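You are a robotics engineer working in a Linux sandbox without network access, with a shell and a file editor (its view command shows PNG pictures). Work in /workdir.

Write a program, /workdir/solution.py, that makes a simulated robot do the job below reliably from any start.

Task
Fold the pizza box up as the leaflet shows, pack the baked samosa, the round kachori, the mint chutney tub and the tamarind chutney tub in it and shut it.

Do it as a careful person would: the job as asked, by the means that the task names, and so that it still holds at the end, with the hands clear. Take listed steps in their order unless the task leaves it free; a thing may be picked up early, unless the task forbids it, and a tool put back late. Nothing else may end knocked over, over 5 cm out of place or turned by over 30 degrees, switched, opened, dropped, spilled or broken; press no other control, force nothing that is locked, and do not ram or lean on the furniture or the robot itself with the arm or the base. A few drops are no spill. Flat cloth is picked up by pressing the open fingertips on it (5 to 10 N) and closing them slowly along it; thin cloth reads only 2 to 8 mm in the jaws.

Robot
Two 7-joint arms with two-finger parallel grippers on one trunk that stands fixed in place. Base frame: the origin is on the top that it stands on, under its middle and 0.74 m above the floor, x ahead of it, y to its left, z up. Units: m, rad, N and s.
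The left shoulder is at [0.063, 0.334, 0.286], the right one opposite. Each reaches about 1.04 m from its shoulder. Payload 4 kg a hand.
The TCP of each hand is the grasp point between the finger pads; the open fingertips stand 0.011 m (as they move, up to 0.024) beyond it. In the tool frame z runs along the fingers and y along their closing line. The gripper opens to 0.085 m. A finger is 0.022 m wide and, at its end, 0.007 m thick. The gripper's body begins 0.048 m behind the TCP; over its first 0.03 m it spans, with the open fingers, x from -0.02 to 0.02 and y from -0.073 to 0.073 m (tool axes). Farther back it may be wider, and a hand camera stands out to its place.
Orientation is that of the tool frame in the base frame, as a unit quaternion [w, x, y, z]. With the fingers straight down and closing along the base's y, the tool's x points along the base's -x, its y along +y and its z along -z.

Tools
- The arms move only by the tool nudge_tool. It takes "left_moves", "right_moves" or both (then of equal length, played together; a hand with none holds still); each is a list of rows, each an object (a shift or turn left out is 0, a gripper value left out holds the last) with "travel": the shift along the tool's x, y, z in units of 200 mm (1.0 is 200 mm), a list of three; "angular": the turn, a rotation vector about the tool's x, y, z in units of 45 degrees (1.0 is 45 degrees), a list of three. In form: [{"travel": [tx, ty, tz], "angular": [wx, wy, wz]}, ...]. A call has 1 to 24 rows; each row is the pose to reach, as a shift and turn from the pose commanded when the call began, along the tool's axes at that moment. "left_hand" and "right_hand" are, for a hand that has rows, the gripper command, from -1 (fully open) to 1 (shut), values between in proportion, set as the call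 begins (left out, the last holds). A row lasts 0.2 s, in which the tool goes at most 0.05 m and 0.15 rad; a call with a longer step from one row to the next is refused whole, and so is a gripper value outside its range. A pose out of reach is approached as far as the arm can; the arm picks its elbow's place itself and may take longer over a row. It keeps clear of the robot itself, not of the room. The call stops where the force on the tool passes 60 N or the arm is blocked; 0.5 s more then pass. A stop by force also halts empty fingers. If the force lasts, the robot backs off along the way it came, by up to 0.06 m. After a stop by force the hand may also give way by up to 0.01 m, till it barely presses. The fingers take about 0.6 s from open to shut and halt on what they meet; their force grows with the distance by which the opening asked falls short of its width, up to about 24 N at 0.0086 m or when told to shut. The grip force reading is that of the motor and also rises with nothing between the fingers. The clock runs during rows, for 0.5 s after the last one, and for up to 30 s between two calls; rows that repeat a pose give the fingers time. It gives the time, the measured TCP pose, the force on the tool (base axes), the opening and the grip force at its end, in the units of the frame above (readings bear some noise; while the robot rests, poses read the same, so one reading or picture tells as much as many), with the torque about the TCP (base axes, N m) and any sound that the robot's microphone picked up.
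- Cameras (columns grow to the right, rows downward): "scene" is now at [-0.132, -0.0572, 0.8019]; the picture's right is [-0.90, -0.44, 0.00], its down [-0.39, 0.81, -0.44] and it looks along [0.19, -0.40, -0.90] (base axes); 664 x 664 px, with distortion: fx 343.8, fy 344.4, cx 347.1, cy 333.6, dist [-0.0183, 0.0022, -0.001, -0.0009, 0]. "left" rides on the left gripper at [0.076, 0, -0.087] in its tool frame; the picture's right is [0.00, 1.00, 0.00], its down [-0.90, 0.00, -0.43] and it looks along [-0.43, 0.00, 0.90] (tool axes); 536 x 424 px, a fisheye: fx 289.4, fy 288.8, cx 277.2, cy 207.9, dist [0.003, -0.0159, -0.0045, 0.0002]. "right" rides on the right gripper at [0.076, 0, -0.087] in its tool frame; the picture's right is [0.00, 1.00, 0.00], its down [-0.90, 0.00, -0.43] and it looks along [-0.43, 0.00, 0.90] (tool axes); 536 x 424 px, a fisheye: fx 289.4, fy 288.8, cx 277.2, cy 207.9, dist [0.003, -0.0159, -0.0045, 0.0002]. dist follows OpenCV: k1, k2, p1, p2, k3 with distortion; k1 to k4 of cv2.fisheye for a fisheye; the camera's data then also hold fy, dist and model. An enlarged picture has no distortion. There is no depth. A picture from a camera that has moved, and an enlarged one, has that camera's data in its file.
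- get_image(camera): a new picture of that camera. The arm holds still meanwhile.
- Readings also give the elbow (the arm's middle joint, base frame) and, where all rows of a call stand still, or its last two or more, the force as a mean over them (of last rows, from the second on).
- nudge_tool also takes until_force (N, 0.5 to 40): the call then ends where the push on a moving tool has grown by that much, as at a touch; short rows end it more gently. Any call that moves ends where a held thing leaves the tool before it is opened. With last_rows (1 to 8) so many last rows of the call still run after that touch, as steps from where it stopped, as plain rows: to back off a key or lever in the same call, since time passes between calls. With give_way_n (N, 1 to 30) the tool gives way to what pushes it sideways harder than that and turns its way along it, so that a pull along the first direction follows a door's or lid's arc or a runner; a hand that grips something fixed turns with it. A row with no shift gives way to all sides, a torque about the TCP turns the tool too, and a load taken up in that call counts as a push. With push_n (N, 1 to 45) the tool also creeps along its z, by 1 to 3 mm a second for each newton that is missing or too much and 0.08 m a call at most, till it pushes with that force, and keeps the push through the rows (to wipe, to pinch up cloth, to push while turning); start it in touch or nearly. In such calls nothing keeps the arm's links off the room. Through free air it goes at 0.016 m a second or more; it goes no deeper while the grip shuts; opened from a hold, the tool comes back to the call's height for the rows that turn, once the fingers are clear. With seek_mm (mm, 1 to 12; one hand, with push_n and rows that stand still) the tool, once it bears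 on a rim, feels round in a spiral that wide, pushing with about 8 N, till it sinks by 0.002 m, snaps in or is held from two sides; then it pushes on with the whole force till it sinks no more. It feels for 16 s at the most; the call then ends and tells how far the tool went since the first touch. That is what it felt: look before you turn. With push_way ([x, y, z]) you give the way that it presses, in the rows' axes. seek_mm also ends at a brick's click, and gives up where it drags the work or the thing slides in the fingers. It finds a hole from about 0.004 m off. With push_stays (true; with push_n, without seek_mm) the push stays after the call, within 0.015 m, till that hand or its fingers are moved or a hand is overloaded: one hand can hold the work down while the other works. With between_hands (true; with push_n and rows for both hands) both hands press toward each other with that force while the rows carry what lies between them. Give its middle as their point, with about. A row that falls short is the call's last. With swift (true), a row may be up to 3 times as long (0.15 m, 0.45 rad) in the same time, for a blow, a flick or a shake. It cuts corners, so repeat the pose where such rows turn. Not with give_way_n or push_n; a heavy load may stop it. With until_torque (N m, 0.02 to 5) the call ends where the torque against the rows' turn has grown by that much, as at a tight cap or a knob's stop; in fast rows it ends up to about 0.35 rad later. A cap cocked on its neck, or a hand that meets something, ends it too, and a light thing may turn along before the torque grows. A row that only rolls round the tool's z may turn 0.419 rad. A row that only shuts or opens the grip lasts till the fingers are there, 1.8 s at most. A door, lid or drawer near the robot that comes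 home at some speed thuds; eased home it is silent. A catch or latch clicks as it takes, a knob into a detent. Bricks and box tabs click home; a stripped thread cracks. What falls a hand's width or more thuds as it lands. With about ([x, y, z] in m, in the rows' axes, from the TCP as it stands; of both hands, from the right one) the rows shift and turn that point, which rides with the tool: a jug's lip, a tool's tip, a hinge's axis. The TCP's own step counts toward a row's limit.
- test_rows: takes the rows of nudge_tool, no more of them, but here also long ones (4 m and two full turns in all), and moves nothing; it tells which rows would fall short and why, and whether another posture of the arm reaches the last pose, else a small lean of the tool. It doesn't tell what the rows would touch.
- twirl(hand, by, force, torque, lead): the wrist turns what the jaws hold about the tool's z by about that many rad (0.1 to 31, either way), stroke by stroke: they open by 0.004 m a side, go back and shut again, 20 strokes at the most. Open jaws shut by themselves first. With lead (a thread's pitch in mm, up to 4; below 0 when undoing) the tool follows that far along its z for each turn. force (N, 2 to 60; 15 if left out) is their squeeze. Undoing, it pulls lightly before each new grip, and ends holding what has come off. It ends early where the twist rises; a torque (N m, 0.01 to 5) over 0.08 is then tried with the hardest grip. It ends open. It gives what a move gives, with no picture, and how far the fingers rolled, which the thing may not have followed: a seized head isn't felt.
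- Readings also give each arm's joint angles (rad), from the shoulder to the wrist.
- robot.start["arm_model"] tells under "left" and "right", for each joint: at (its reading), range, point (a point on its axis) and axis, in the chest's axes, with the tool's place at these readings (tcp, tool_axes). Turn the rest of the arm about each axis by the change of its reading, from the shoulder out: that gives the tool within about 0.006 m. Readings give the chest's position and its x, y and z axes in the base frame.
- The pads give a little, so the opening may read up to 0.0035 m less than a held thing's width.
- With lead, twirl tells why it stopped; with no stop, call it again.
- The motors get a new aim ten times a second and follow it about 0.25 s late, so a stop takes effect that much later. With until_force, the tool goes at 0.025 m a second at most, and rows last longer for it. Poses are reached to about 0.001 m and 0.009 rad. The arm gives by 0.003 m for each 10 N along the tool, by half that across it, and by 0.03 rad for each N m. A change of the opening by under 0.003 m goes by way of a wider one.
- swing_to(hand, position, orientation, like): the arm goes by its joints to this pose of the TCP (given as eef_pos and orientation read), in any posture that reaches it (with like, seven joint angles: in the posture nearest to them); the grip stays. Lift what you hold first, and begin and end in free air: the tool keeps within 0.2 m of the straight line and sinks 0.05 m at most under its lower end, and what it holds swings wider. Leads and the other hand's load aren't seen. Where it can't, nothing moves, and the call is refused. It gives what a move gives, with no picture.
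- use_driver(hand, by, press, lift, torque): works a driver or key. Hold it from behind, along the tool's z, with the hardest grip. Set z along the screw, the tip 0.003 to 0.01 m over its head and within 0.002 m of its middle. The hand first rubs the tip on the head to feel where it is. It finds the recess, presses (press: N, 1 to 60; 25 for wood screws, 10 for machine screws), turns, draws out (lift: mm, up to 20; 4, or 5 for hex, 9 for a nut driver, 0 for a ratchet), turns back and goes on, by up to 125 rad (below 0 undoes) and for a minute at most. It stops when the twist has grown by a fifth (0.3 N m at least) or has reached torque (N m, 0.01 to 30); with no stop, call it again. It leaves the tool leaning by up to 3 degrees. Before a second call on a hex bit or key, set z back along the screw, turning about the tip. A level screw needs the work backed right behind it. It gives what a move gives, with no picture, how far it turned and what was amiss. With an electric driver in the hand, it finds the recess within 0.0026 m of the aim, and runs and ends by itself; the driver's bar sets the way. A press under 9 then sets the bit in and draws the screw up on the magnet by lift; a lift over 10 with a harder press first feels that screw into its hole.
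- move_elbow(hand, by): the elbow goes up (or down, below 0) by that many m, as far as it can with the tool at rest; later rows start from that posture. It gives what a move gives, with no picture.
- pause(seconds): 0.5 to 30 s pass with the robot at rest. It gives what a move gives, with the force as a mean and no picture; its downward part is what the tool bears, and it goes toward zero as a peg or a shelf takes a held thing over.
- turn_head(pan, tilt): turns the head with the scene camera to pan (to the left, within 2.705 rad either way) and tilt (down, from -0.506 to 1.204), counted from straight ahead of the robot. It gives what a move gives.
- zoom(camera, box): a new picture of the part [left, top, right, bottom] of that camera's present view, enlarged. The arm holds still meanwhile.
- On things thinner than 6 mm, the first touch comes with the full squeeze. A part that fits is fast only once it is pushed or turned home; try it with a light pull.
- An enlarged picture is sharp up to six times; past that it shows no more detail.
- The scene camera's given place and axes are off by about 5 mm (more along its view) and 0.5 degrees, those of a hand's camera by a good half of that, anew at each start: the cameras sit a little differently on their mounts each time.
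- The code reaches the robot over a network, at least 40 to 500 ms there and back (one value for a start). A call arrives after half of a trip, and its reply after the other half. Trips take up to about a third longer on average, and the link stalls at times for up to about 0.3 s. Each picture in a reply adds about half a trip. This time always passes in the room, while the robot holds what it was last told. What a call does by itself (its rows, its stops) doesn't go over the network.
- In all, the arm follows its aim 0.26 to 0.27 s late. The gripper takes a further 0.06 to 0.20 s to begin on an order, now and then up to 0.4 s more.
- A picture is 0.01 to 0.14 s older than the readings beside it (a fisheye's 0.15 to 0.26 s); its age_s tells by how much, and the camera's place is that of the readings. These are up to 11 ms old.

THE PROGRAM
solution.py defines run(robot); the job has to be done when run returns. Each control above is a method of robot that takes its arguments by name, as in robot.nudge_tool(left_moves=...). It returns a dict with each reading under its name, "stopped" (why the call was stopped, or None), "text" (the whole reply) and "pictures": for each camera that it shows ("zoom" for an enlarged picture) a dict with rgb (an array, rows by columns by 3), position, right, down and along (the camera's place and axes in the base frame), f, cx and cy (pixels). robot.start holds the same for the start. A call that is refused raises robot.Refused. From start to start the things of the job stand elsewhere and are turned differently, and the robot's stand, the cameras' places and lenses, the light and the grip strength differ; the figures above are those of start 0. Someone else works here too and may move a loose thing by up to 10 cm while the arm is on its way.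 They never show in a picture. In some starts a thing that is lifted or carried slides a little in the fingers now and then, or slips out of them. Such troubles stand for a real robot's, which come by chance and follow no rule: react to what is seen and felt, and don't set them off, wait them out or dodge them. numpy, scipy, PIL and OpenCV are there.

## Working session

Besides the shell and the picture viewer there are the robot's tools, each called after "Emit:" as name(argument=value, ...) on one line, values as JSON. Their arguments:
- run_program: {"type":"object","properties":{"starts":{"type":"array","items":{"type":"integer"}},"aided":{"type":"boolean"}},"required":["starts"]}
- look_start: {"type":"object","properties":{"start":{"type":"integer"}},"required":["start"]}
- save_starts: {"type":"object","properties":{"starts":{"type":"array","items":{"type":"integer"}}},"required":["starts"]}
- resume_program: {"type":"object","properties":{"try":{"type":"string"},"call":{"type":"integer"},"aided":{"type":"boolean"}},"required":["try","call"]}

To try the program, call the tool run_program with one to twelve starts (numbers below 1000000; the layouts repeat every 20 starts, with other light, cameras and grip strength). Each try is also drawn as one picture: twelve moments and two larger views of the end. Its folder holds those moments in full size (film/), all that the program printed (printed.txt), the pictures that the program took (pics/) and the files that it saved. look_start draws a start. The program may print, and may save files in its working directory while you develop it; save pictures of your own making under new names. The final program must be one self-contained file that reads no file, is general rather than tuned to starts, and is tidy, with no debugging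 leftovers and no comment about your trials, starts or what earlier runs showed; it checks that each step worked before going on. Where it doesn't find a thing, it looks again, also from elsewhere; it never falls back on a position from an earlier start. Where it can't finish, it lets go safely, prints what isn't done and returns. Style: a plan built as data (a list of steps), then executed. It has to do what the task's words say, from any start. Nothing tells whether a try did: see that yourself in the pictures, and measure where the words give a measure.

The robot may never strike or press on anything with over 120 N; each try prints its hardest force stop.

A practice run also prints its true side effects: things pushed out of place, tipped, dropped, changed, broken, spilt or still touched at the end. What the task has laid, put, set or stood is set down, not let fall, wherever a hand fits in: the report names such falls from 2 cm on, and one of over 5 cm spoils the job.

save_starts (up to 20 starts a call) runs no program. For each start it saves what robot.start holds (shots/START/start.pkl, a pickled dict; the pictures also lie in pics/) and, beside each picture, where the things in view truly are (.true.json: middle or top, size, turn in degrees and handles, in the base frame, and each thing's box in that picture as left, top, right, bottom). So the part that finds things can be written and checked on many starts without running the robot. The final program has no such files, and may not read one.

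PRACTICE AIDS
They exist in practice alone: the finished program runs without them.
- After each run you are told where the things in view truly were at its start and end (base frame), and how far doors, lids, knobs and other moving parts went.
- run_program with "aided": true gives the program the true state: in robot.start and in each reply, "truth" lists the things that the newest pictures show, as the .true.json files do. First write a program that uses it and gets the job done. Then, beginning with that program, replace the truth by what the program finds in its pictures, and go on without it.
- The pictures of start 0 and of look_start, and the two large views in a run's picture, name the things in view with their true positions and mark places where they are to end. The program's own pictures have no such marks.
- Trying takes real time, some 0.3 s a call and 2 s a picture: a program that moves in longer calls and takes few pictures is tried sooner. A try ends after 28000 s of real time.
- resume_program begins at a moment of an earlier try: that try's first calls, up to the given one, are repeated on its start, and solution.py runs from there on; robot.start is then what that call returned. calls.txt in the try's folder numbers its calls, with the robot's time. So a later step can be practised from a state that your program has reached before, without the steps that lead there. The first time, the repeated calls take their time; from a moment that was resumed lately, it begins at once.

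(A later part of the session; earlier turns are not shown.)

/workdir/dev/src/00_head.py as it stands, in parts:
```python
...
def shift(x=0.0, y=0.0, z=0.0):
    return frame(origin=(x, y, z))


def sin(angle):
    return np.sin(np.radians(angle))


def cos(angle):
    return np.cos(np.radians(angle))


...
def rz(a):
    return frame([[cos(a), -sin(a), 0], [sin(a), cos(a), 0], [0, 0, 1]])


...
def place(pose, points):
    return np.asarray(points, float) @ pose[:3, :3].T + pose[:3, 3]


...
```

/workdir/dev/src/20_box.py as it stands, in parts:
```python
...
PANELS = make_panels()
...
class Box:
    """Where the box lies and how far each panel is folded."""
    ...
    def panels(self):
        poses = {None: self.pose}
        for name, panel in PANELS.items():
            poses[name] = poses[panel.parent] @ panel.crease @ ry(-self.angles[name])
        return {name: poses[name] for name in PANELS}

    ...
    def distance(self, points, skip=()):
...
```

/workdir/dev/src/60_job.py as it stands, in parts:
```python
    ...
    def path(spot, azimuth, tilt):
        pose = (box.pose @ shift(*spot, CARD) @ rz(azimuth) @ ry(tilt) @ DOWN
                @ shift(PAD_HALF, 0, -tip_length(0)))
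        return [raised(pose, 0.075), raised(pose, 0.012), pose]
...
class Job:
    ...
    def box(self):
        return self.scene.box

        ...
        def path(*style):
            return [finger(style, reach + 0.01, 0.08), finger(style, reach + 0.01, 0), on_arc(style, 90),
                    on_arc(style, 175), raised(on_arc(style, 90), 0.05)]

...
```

View /workdir/my/leaf.png

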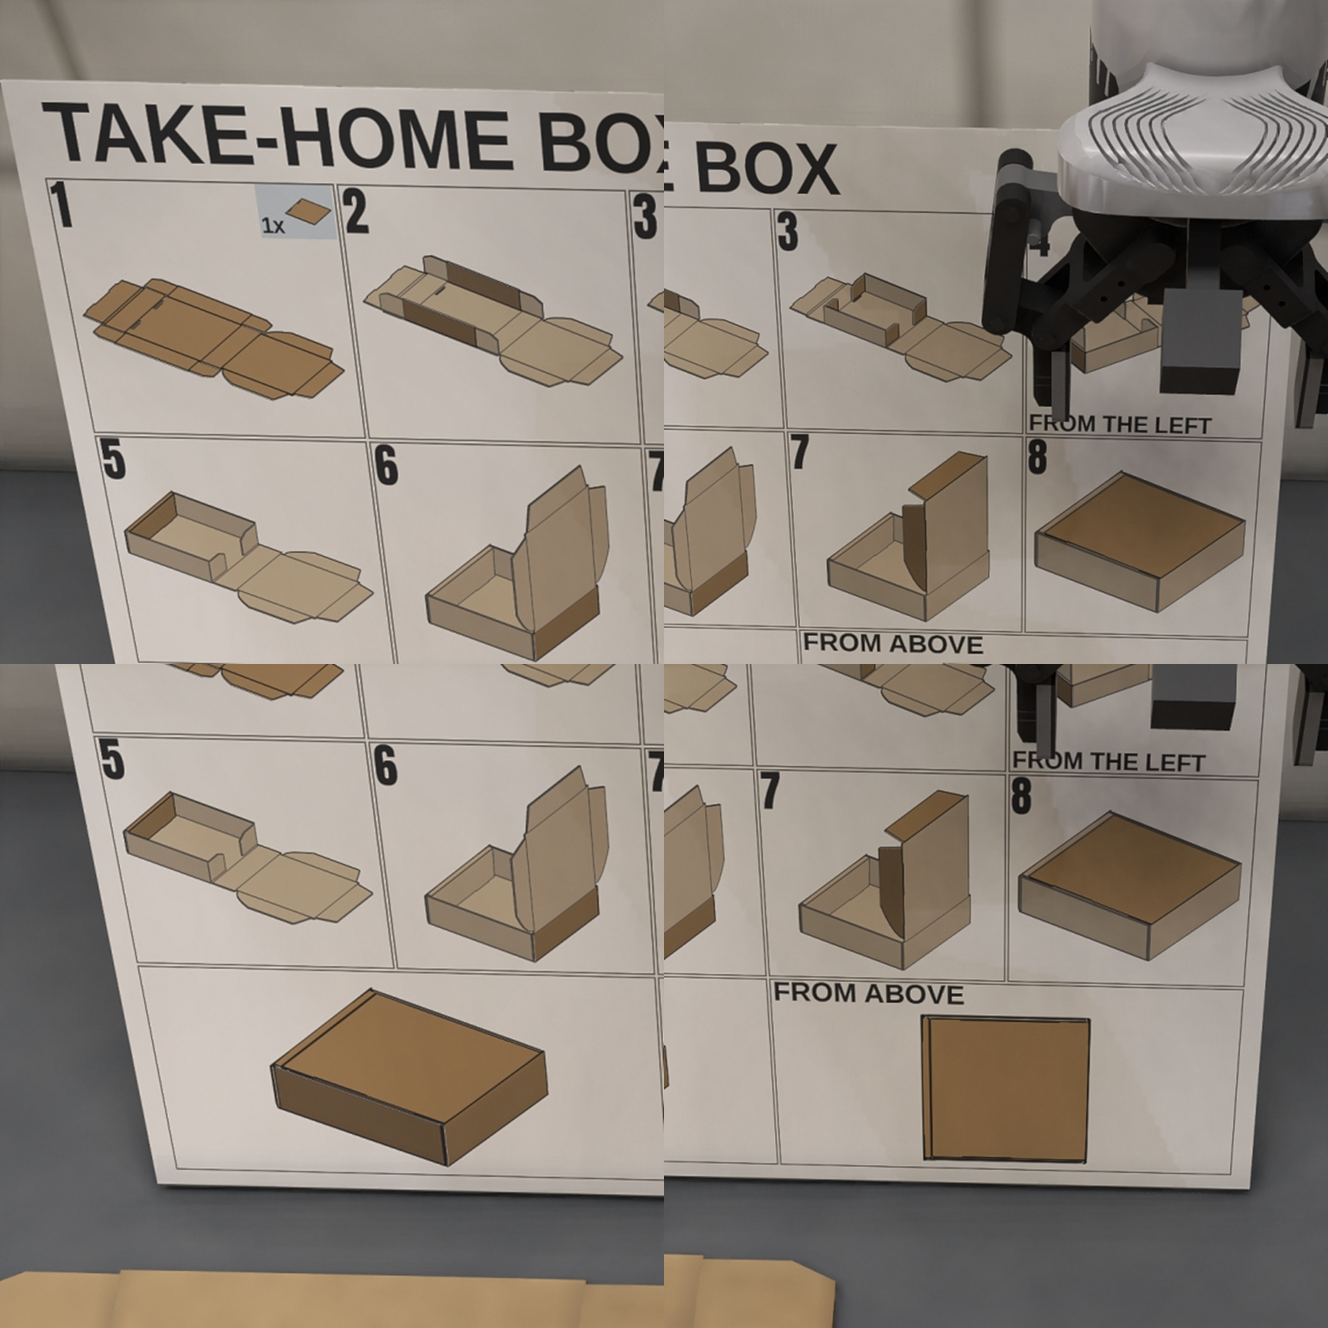

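View /workdir/start0/pics/000_scene.png

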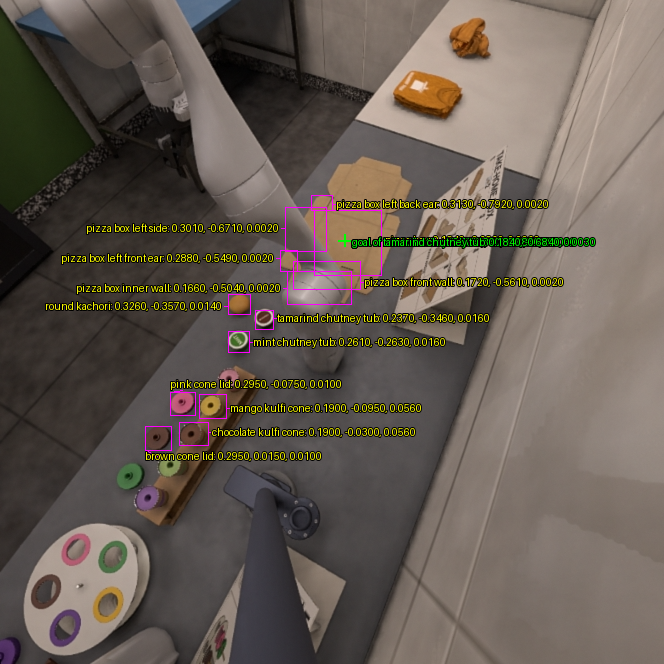

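```bash
cd /workdir; ls runs/024_start3 runs/024_start3/film runs/024_start3/pics | head -70; cat dev/ov.py; python3 -c "
import json
d=json.load(open('shots/3/pics/'+[f for f in __import__('os').listdir('shots/3/pics') if 'scene.true' in f][0]))
for t in d['things']: print(t)
"
```

```text
runs/024_start3:
calls.txt
film
film.png
log.txt
pics
printed.txt
solution.py

runs/024_start3/film:
00_0s.png
01_14s.png
02_26s.png
03_32s.png
04_40s.png
05_52s.png
06_63s.png
07_77s.png
08_92s.png
09_99s.png
10_113s.png
11_127s.png

runs/024_start3/pics:
028_scene.json
028_scene.png
029_left.json
029_left.png
030_right.json
030_right.png
041_left.json
041_left.png
044_left.json
044_left.png
046_left.json
046_left.png
048_left.json
048_left.png
051_left.json
051_left.png
062_left.json
062_left.png
064_left.json
064_left.png
070_left.json
070_left.png
072_left.json
072_left.png
083_right.json
083_right.png
085_right.json
085_right.png
088_right.json
088_right.png
import sys,json
exec(open('/workdir/dev/src/00_head.py').read()+open('/workdir/dev/src/20_box.py').read())
from PIL import Image
def proj(c,P):
    d=P-np.array(c['position']);v=np.stack([d@c['right'],d@c['down'],d@c['along']],-1)
    r=np.hypot(v[...,0],v[...,1]);th=np.arctan2(r,v[...,2]);k=c['dist']
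    td=th*(1+k[0]*th**2+k[1]*th**4+k[2]*th**6+k[3]*th**8)
    return np.stack([c['cx']+c['f']*v[...,0]*td/r,c['cy']+c['fy']*v[...,1]*td/r],-1)
f='/workdir/runs/003_start0/pics/002_right'
c=json.load(open(f+'.json'));im=np.array(Image.open(f+'.png').convert('RGB'))
B=shift(0.184,-0.682)@rz(-174)
s=0.0004
Y,X=np.meshgrid(np.arange(-0.22,0.39,s),np.arange(-0.16,0.16,s))
uv=proj(c,place(B,np.stack([X,Y,X*0+0.003],-1))).astype(np.float32)
out=cv2.remap(im,uv[...,0],uv[...,1],cv2.INTER_CUBIC)
for n,p in panel_poses(np.eye(4),{}).items():
    if n:
        q=place(p,np.c_[PANELS[n].outline,np.zeros(len(PANELS[n].outline))])
        cv2.polylines(out,[np.int32(np.c_[(q[:,1]+0.22)/s,(q[:,0]+0.16)/s])],True,(0,0,255),1)
Image.fromarray(out).save('/workdir/my/a.png')
{'name': 'pizza box', 'centre': [0.246, -0.214, 0.002], 'size': [0.183, 0.193, 0.003], 'yaw': -4.0, 'tilt': 0, 'foot_top_z': [0.0, 0.003], 'box': [375, 281, 443, 338]}
{'name': 'baked samosa', 'centre': [0.037, 0.167, 0.013], 'size': [0.058, 0.055, 0.026], 'yaw': -169.0, 'tilt': 0, 'foot_top_z': [0.0, 0.026], 'box': [274, 379, 294, 400]}
{'name': 'pizza box inside', 'top': [0.246, -0.212, 0.003], 'size': [0.156, 0.156], 'yaw': -4.0}
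{'name': 'round kachori', 'centre': [0.287, 0.276, 0.014], 'size': [0.056, 0.053, 0.027], 'yaw': 102.0, 'tilt': 0, 'foot_top_z': [0.0, 0.027], 'box': [236, 299, 255, 317]}
{'name': 'mint chutney tub', 'centre': [0.167, 0.204, 0.016], 'size': [0.048, 0.048, 0.032], 'yaw': -11.0, 'tilt': 0, 'foot_top_z': [0.0, 0.032], 'box': [260, 334, 278, 351]}
{'name': 'tamarind chutney tub', 'centre': [0.356, 0.193, 0.016], 'size': [0.048, 0.048, 0.032], 'yaw': -114.0, 'tilt': 0, 'foot_top_z': [0.0, 0.032], 'box': [264, 276, 280, 293]}
{'name': 'pizza box right lid wing', 'centre': [0.369, 0.021, 0.002], 'handles': [[0.385, 0.032, 0.002]], 'moves': 'turns', 'axis': [-0.07, -1.0, 0.0], 'pivot': [0.349, 0.019, 0.002], 'now': 0.0, 'shut_open': [90.0, 0.0], 'box': [303, 273, 357, 285]}
{'name': 'pizza box right back ear', 'centre': [0.371, -0.1, 0.002], 'handles': [[0.368, -0.078, 0.002]], 'moves': 'turns', 'axis': [1.0, -0.07, 0.0], 'pivot': [0.37, -0.129, 0.002], 'now': 0.0, 'shut_open': [90.0, 0.0], 'box': [357, 269, 376, 282]}
{'name': 'pizza box lid', 'centre': [0.262, 0.025, 0.002], 'moves': 'turns', 'axis': [1.0, -0.07, 0.0], 'pivot': [0.256, -0.066, 0.002], 'now': 0.0, 'shut_open': [90.0, 0.0], 'box': [299, 284, 360, 338]}
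{'name': 'pizza box back wall', 'centre': [0.254, -0.092, 0.002], 'moves': 'turns', 'axis': [1.0, -0.07, 0.0], 'pivot': [0.252, -0.117, 0.002], 'now': -0.0, 'shut_open': [90.0, 0.0], 'box': [357, 282, 377, 338]}
{'name': 'pizza box lid flap', 'centre': [0.27, 0.137, 0.002], 'handles': [[0.271, 0.151, 0.002]], 'moves': 'turns', 'axis': [1.0, -0.07, 0.0], 'pivot': [0.268, 0.116, 0.002], 'now': 0.0, 'shut_open': [90.0, 0.0], 'box': [285, 287, 300, 336]}
{'name': 'pizza box right side', 'centre': [0.363, -0.222, 0.002], 'moves': 'turns', 'axis': [-0.07, -1.0, 0.0], 'pivot': [0.337, -0.22, 0.002], 'now': 0.0, 'shut_open': [90.0, 0.0], 'box': [375, 267, 434, 283]}
{'name': 'pizza box left lid wing', 'centre': [0.156, 0.036, 0.002], 'handles': [[0.141, 0.049, 0.002]], 'moves': 'turns', 'axis': [0.07, 1.0, 0.0], 'pivot': [0.175, 0.031, 0.002], 'now': 0.0, 'shut_open': [90.0, 0.0], 'box': [301, 336, 358, 352]}
{'name': 'pizza box left back ear', 'centre': [0.137, -0.084, 0.002], 'handles': [[0.149, -0.063, 0.002]], 'moves': 'turns', 'axis': [1.0, -0.07, 0.0], 'pivot': [0.135, -0.112, 0.002], 'now': 0.0, 'shut_open': [90.0, 0.0], 'box': [359, 338, 380, 354]}
{'name': 'pink cone lid', 'centre': [0.295, 0.425, 0.01], 'size': [0.052, 0.052, 0.019], 'yaw': 90.0, 'tilt': 0, 'foot_top_z': [0.0, 0.019], 'box': [188, 302, 207, 320]}
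{'name': 'brown cone lid', 'centre': [0.295, 0.515, 0.01], 'size': [0.052, 0.052, 0.019], 'yaw': 90.0, 'tilt': 0, 'foot_top_z': [0.0, 0.019], 'box': [159, 305, 178, 322]}
```

```bash
cd /workdir; cat > dev/cam.py <<'EOF'
import json,numpy as np,cv2
from PIL import Image
def proj(c,P):
    d=np.asarray(P,float)-np.array(c['position']);v=np.stack([d@c['right'],d@c['down'],d@c['along']],-1)
    k=c.get('dist')
    if k is None:
        return np.stack([c['cx']+c['f']*v[...,0]/v[...,2],c['cy']+c['f']*v[...,1]/v[...,2]],-1)
    if len(k)==4:
        r=np.hypot(v[...,0],v[...,1])+1e-12;th=np.arctan2(r,v[...,2])
        td=th*(1+k[0]*th**2+k[1]*th**4+k[2]*th**6+k[3]*th**8)
        return np.stack([c['cx']+c['f']*v[...,0]*td/r,c['cy']+c['fy']*v[...,1]*td/r],-1)
    x,y=v[...,0]/v[...,2],v[...,1]/v[...,2];r2=x*x+y*y;g=1+k[0]*r2+k[1]*r2**2+k[4]*r2**3
    return np.stack([c['cx']+c['f']*(x*g+2*k[2]*x*y+k[3]*(r2+2*x*x)),c['cy']+c['fy']*(y*g+k[2]*(r2+2*y*y)+2*k[3]*x*y)],-1)
def load(f):
    c=json.load(open(f+'.json'));c['rgb']=np.array(Image.open(f+'.png').convert('RGB'));return c
EOF
cat > /tmp/a.py <<'EOF'
import sys;sys.path.insert(0,'/workdir/dev')
from cam import *
ims=[]
for f in ('041_left','046_left','062_left','083_right'):
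    c=load('/workdir/runs/024_start3/pics/'+f);im=cv2.resize(c['rgb'],None,fx=1.5,fy=1.5,interpolation=cv2.INTER_CUBIC)
    a=np.linspace(0,2*np.pi,40)
    for z,col in ((0,(255,0,0)),(0.05,(0,255,0)),(0.1,(0,0,255)),(0.157,(255,255,0))):
        uv=proj(c,np.c_[0.06+0.046*np.cos(a),-0.33+0.046*np.sin(a),a*0+z])
        cv2.polylines(im,[np.int32(uv*1.5)],True,col,1)
    ims.append(im)
Image.fromarray(np.vstack([np.hstack(ims[:2]),np.hstack(ims[2:])])).save('/workdir/my/a.png')
EOF
python3 /tmp/a.py
```

```text
(no output)
```

View /workdir/my/a.png

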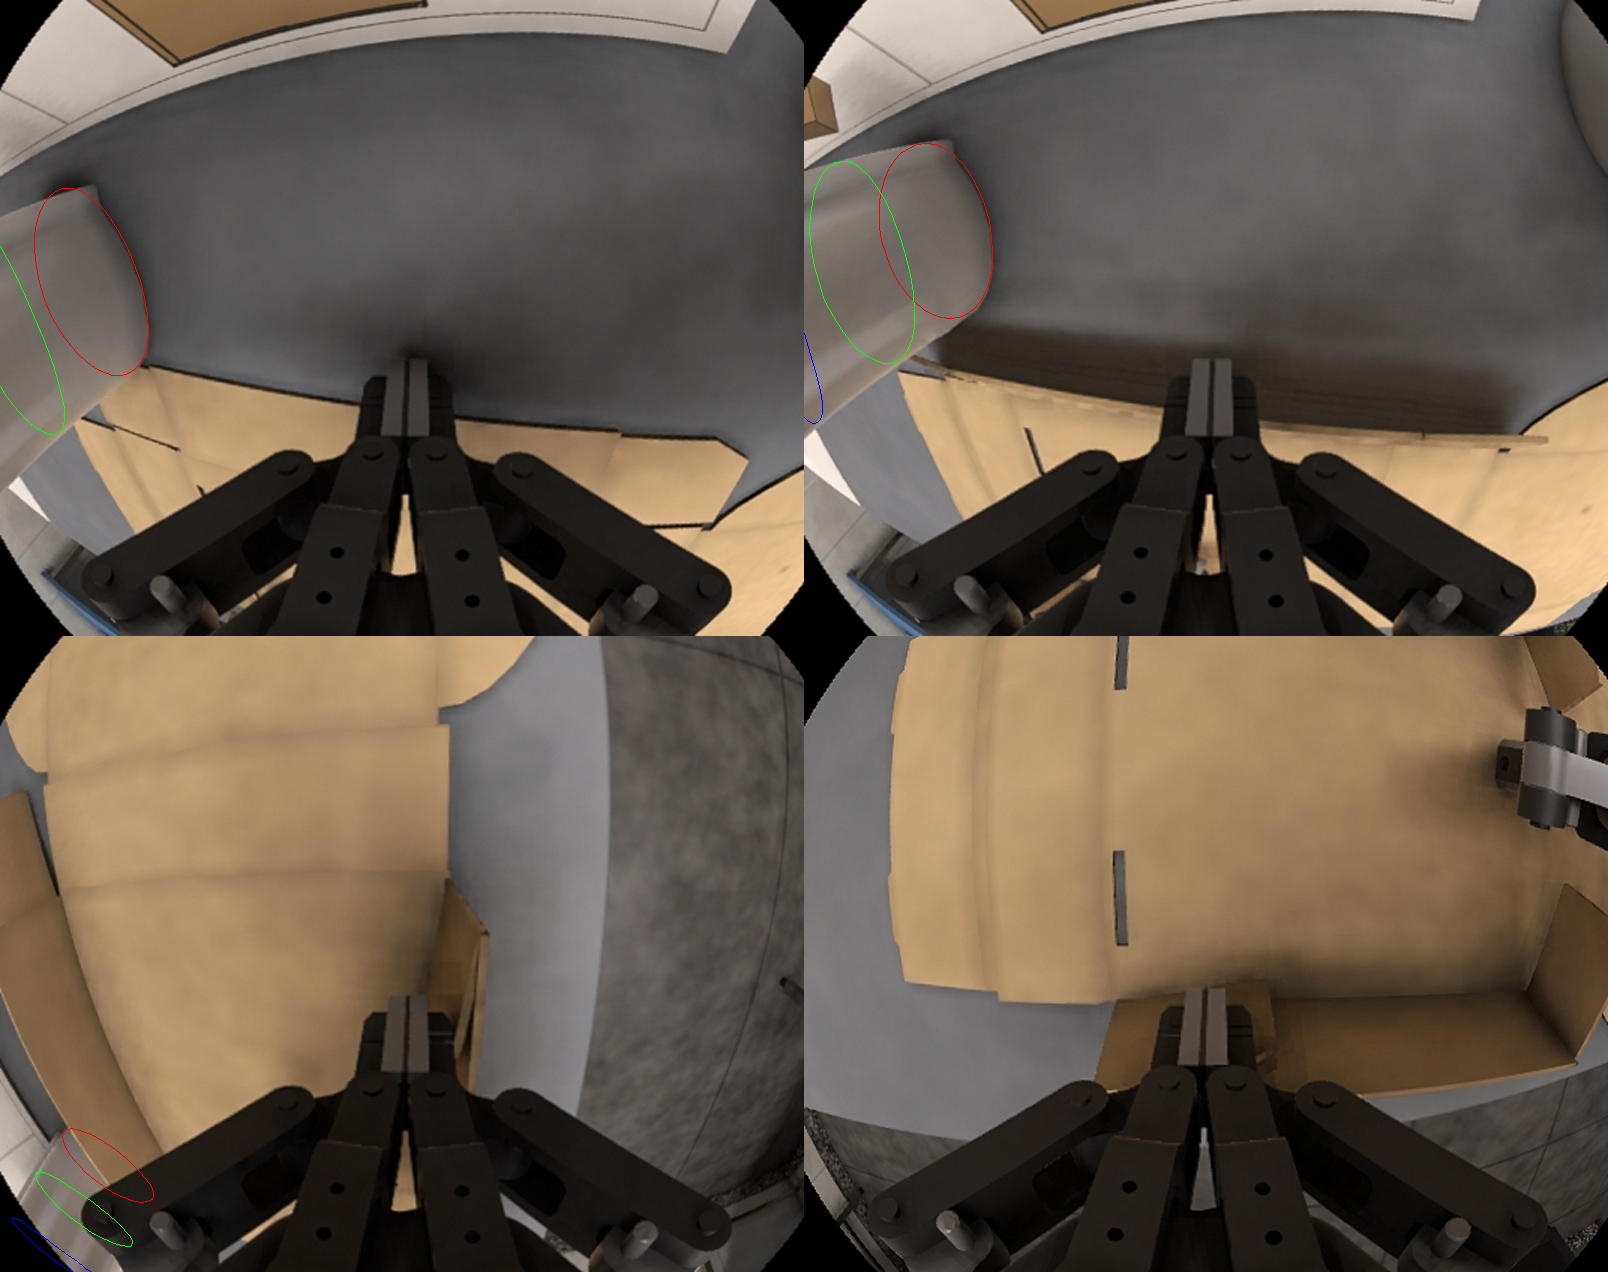

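```bash
cd /workdir; cat > /tmp/a.py <<'EOF'
import sys,glob,pickle;sys.path.insert(0,'/workdir/dev')
from cam import *
exec(open('/workdir/dev/src/00_head.py').read()+open('/workdir/dev/src/20_box.py').read())
tiles=[]
for s in range(20):
    T={t['name']:t for f in glob.glob(f'shots/{s}/pics/*.true.json') for t in json.load(open(f))['things']}
    b=T['pizza box'];box=Box(shift(*b['centre'][:2])@rz(b['yaw']))
    st=pickle.load(open(f'shots/{s}/start.pkl','rb'));c=st['pictures']['scene']
    res=0.004
    X,Y=np.meshgrid(np.arange(0.7,-0.15,-res),np.arange(0.7,-1.2,-res),indexing='ij')
    P=np.stack([X,Y,X*0],-1);uv=proj(c,P).astype(np.float32)
    im=cv2.remap(c['rgb'],uv[...,0],uv[...,1],cv2.INTER_LINEAR)
    def px(p): return np.int32(np.c_[(0.7-p[:,1])/res,(0.7-p[:,0])/res])
    for n,p in box.panels().items():
        cv2.polylines(im,[px(place(p,np.c_[PANELS[n].outline,np.zeros(len(PANELS[n].outline))]))],True,(0,0,255) if n!='flap' else (0,255,255),1)
    for n,t in T.items():
        if not n.startswith('pizza') and 'size' in t:
            food=any(k in n for k in ('samosa','kachori','chutney'))
            cv2.circle(im,tuple(px(np.array([t['centre']]))[0].tolist()),int(t['size'][0]/2/res),(0,255,0) if food else (255,0,255),1)
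    for y in (0.33,-0.33): cv2.circle(im,tuple(px(np.array([[0.06,y]]))[0].tolist()),int(0.046/res),(255,0,0),1)
    d=min(box.distance(np.array([[0.06,y,0.0015]]))[0] for y in (0.33,-0.33))-0.046
    cv2.putText(im,f'{s} {d*1000:.0f}',(5,20),0,0.6,(255,255,0),2)
    tiles.append(im)
Image.fromarray(np.vstack([np.hstack(tiles[i:i+4]) for i in range(0,20,4)])).save('/workdir/my/layouts.png')
EOF
python3 /tmp/a.py
```

```text
(no output)
```

View /workdir/my/layouts.png

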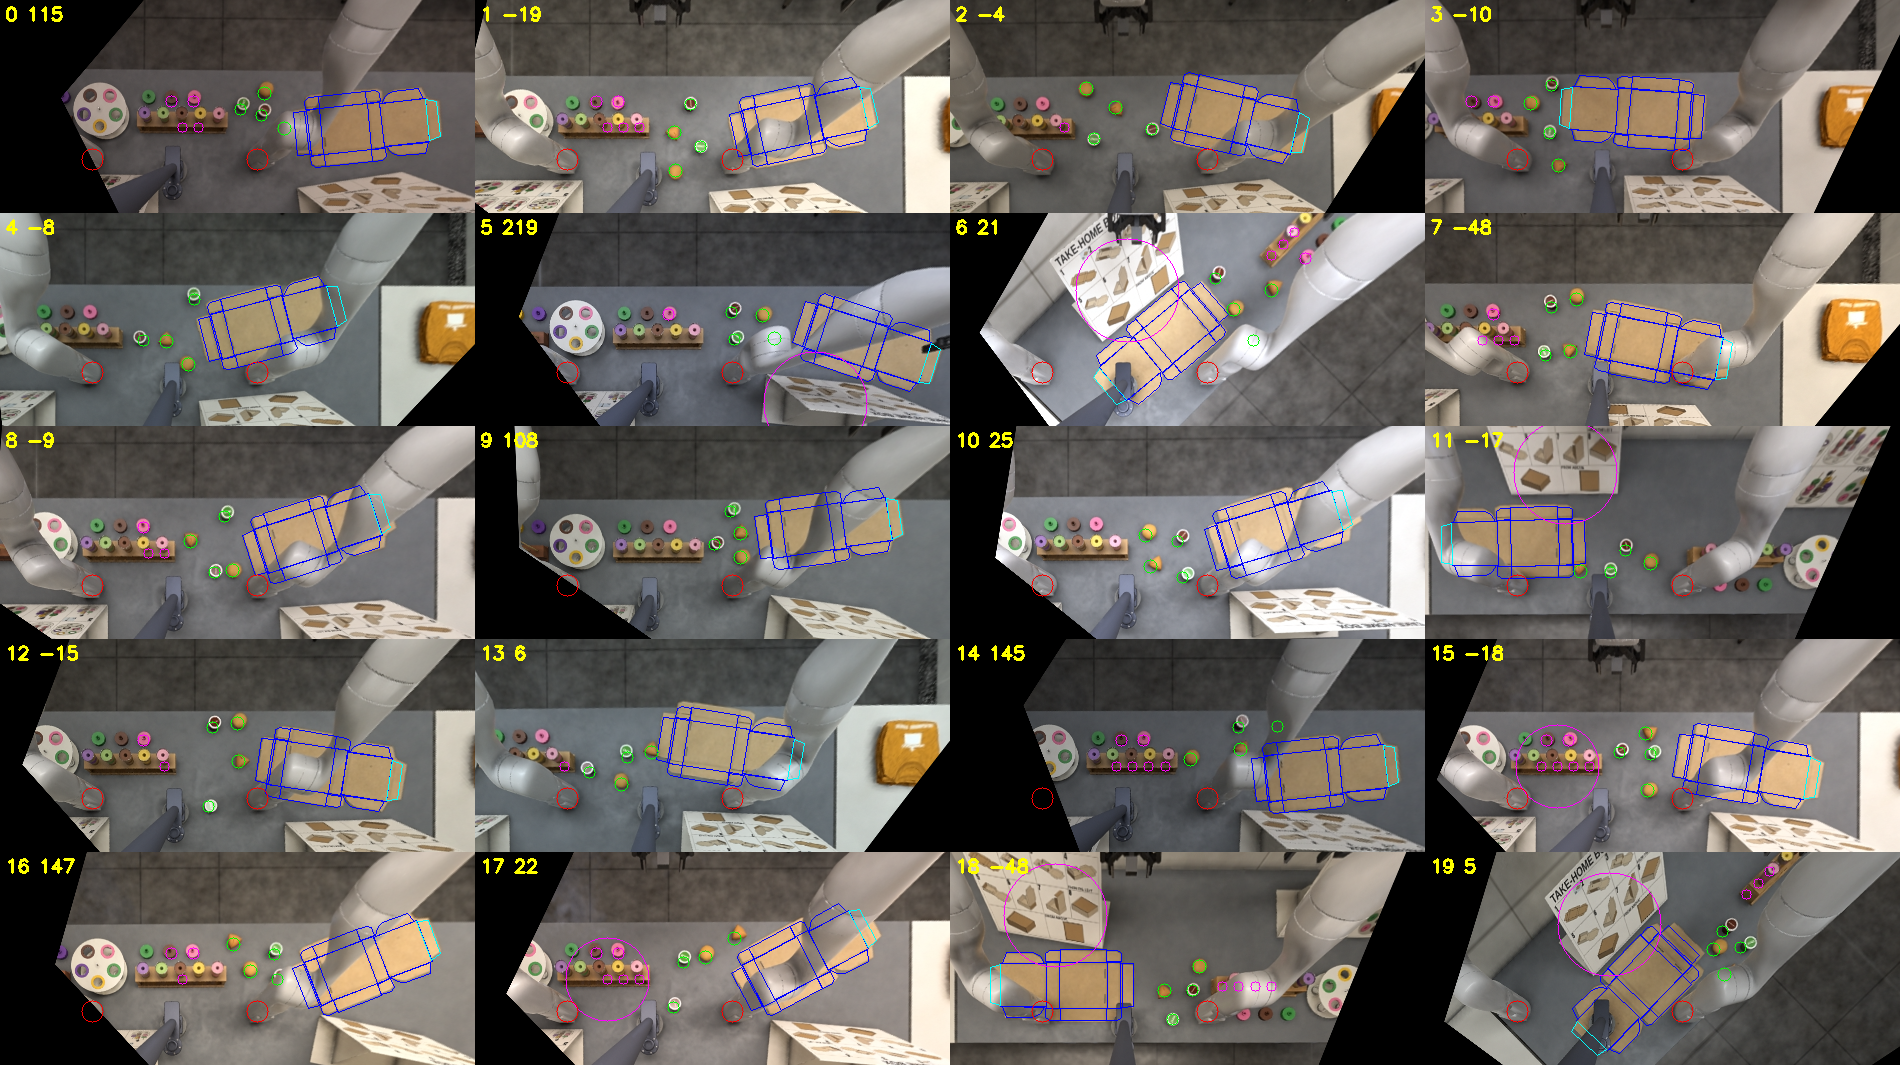

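```bash
cd /workdir; cat runs/024_start3/printed.txt | cut -c1-220; head -30 runs/024_start3/log.txt | cut -c1-200
```

```text
  team ('left', (-0.03, 12, 0, 1)) holder [0.003 0.004 0.009] [ 0.53 -0.3   0.79] cpu 3.1
55s caught: rs=83 rfe=-37 rbe=-37 | off [ 0. -0.] 0.0 tilt 0 F [-10.6   3.4   8.1] H 43.7 w 0.0 0.0504 -0.0042 
58s scrubbed: rs=83 rfe=-37 rbe=-37 ls=4 | off [ 0. -0.] 0.0 tilt 0 F [-0.2  1.   6.7] H 43.0 w 0.0 
60s lifted: rs=83 rfe=-37 rbe=-37 ls=48 lfe=-5 | off [ 0. -0.] 0.0 tilt 0 F [-19.6  -1.9  -3. ] H 43.8 w 0.0 
63s crushed: rs=83 rfe=-37 rbe=-37 ls=149 lfe=-31 lbe=-31 | off [ 3.0624 -0.7883] -1.0 tilt 0 F [-8.5  8.1 25.1] H 43.4 w 0.0 
66s released: rs=83 rfe=-37 rbe=-37 ls=76 lfe=-18 lbe=-18 | off [ 3.0624 -0.7883] -1.0 tilt 0 F [-0.1 -0.1 -0.4] H 44.8 w 0.0 
  team ('left', (0, 0, 270)) holder [ 0.032 -0.066  0.005] [ 0.21 -0.12  0.97] cpu 1.0
85s swept: rs=82 rfe=-37 rbe=172 ls=76 lfe=-18 lbe=-18 | off [-1.0834  0.909 ] -0.0 tilt 0 F [-13.2   9.9   9.4] H 52.2 w 0.0 
87s released: rs=82 rfe=-37 rbe=91 ls=76 lfe=-18 lbe=-18 | off [-0.0872  0.9962] -0.0 tilt 0 F [-0.1 -0.3 -0.5] H 52.2 w 0.0 
  team ('left', (0, 0, 0)) holder [ 0.032 -0.067  0.005] [ 0.22 -0.12  0.97] cpu 0.4
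100s swept: rs=82 rfe=-37 rbe=91 ls=73 lfe=-18 lbe=172 | off [-0.9962 -0.0872] -0.0 tilt 0 F [9.2 5.  1.6] H 53.1 w 0.0 
102s released: rs=82 rfe=-37 rbe=91 ls=75 lfe=-18 lbe=91 | off [-0.9962 -0.0872] -0.0 tilt 0 F [ 1.3  0.3 -0.7] H 53.1 w 0.0 
  team ('right', (0, 12, 0)) holder [-0.011  0.07   0.005] [0.25 0.01 0.97] cpu 0.9
121s swept: rs=71 rfe=168 rbe=91 ls=75 lfe=-18 lbe=91 | off [ 0.0872 -0.9962] -0.0 tilt 0 F [-0.2 -0.4  0. ] H 37.0 w 0.0002 
124s released: rs=71 rfe=88 rbe=91 ls=75 lfe=-18 lbe=91 | off [ 0.0872 -0.9962] -0.0 tilt 0 F [0.4 1.1 0.4] H 36.0 w 0.0002 
127s end: rs=71 rfe=88 rbe=91 ls=75 lfe=-18 lbe=91 | off [0. 0.] -0.0 tilt 0 F [ 0.1  0.2 -0.1] H -0.1 w 0.0002 
40.4 rt7.0 nudge l n13  tip [142.6 523.2 294.2] F [ 0.2  0.9 -0.1] O [-0.4  0.6 -0.2] w 0.0 
45.9 rt6.3 nudge r n24  tip [ 2.4  4.3 84. ] F [-0.4  0.3  0. ] O [-0.6  0.2 -0.1] w 0.0002 
47.5 rt3.3 nudge r n5  tip [2.7 4.3 8.9] F [ 2.2  2.4 40.8] O [-0.7 -0.1  0.1] w 0.0002 
48.2 rt1.5 nudge r n1  tip [2.7 4.4 8.8] F [ 1.7 -3.8 44.5] O [-0.6 -0.  -0.6] w 0.0002 
52.4 rt7.1 nudge l n14  tip [-160.8   22.5   81.4] F [ 0.6  0.2 -0.5] O [ 1.6 -2.2 43.9] w 0.0 
54.0 rt3.1 nudge l n5  tip [-161.    21.6    0.5] F [0.3 0.1 3.7] O [ 0.6 -3.  45.2] w 0.0 
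55.2 rt2.2 nudge l n3  tip [-153.2   22.9    0.6] F [-10.6   3.4   8.1] O [ 1.4 -2.6 43.7] w 0.0 
57.7 rt4.4 nudge l n9  tip [-158.2   24.3    0.6] F [-0.2  1.   6.7] O [ 2.  -3.5 43. ] w 0.0 
60.2 rt4.0 nudge l n9  tip [-136.9   24.2   35.8] F [-19.6  -1.9  -3. ] O [ 1.7 -2.3 43.8] w 0.0 
62.7 rt5.6 nudge l n9  tip [-67.   22.8  22.4] F [-8.5  8.1 25.1] O [ 4.7 -3.5 43.4] w 0.0 
66.1 rt5.4 nudge l n10  tip [-137.7   19.3  100.3] F [-0.1 -0.1 -0.4] O [ 4.2 -2.6 44.8] w 0.0 
68.2 rt2.1 nudge r n5  tip [-0.7  4.2 83.7] F [ 0.1  0.2 -0.5] O [-0.5 -0.2 -0.1] w 0.0002 
70.0 rt2.4 nudge r n3  tip [ 32.4 -66.2  80.1] F [-0.3  0.5  0.5] O [ 0.2 -0.2 -0.6] w 0.0002 
71.6 rt1.6 nudge r n5  tip [ 31.5 -65.9   5.1] F [-2.  -0.8 34.1] O [0.1 0.3 0.2] w 0.0002 
72.6 rt1.2 nudge r n2  tip [ 31.6 -66.    4.9] F [-2.1 -1.3 52.1] O [ 0.1  0.5 -0.3] w 0.0002 
77.2 rt5.6 nudge l n20  tip [  6.7  58.2 132.9] F [-0.4  0.3  1.2] O [-1.1 -1.6 52.5] w 0.0 
81.6 rt6.5 nudge l n19  tip [136.6  90.4  78.4] F [ 0.2 -0.6 -0.7] O [-1.3 -1.3 52.5] w 0.0 
85.0 rt5.0 nudge l n14  tip [77.8 58.5 38.3] F [-13.2   9.9   9.4] O [-1.7 -0.4 52.2] w 0.0 
87.3 rt3.0 nudge l n8  tip [ 73.7 121.4  87.9] F [-0.1 -0.3 -0.5] O [-2.1 -1.6 52.2] w 0.0 
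91.9 rt5.7 nudge l n17  tip [-36.2 107.7  82.5] F [-0.5  1.4  0.2] O [-1.  -0.9 53. ] w 0.0 
96.1 rt6.8 nudge l n17  tip [-142.    92.1   72.8] F [-0.2 -0.1  0.8] O [-0.7 -1.7 52.6] w 0.0 
99.5 rt5.9 nudge l n14  tip [-85.6  60.5  37.5] F [9.2 5.  1.6] O [-1.  -1.2 53.1] w 0.0 
101.8 rt4.5 nudge l n8  tip [-78.3 125.3  91.5] F [ 1.3  0.3 -0.7] O [-1.9 -1.2 53.1] w 0.0 
103.7 rt3.1 nudge r n5  tip [ 32.4 -66.1  80.4] F [-0.6  0.1 -0.5] O [ 0.1 -0.9  0.1] w 0.0002 
105.5 rt1.7 nudge l n2  tip [-9.3 72.9 78.1] F [ 0.5 -0.2 -0.4] O [ 0.3 -0.9 -0.4] w 0.0 
107.1 rt3.5 nudge l n5  tip [-11.   70.4   5. ] F [-3.2 10.4 33.7] O [-0.3 -0.4 -0.1] w 0.0 
108.1 rt1.8 nudge l n2  tip [-11.   70.3   5. ] F [-1.8  0.6 36.5] O [-0.  -0.6  0.4] w 0.0 
113.1 rt7.8 nudge r n22  tip [ 84.1 -79.2  80.2] F [ 0.  -0.3 -0.3] O [-1.9  1.2 36.5] w 0.0002 
117.9 rt9.0 nudge r n21  tip [135.9 -93.4  82.4] F [ 0.6 -0.6  0. ] O [-1.9  1.9 36.3] w 0.0002 
121.3 rt6.2 nudge r n14  tip [ 82.6 -57.   38.6] F [-0.2 -0.4  0. ] O [-2.  1. 37.] w 0.0002 
```

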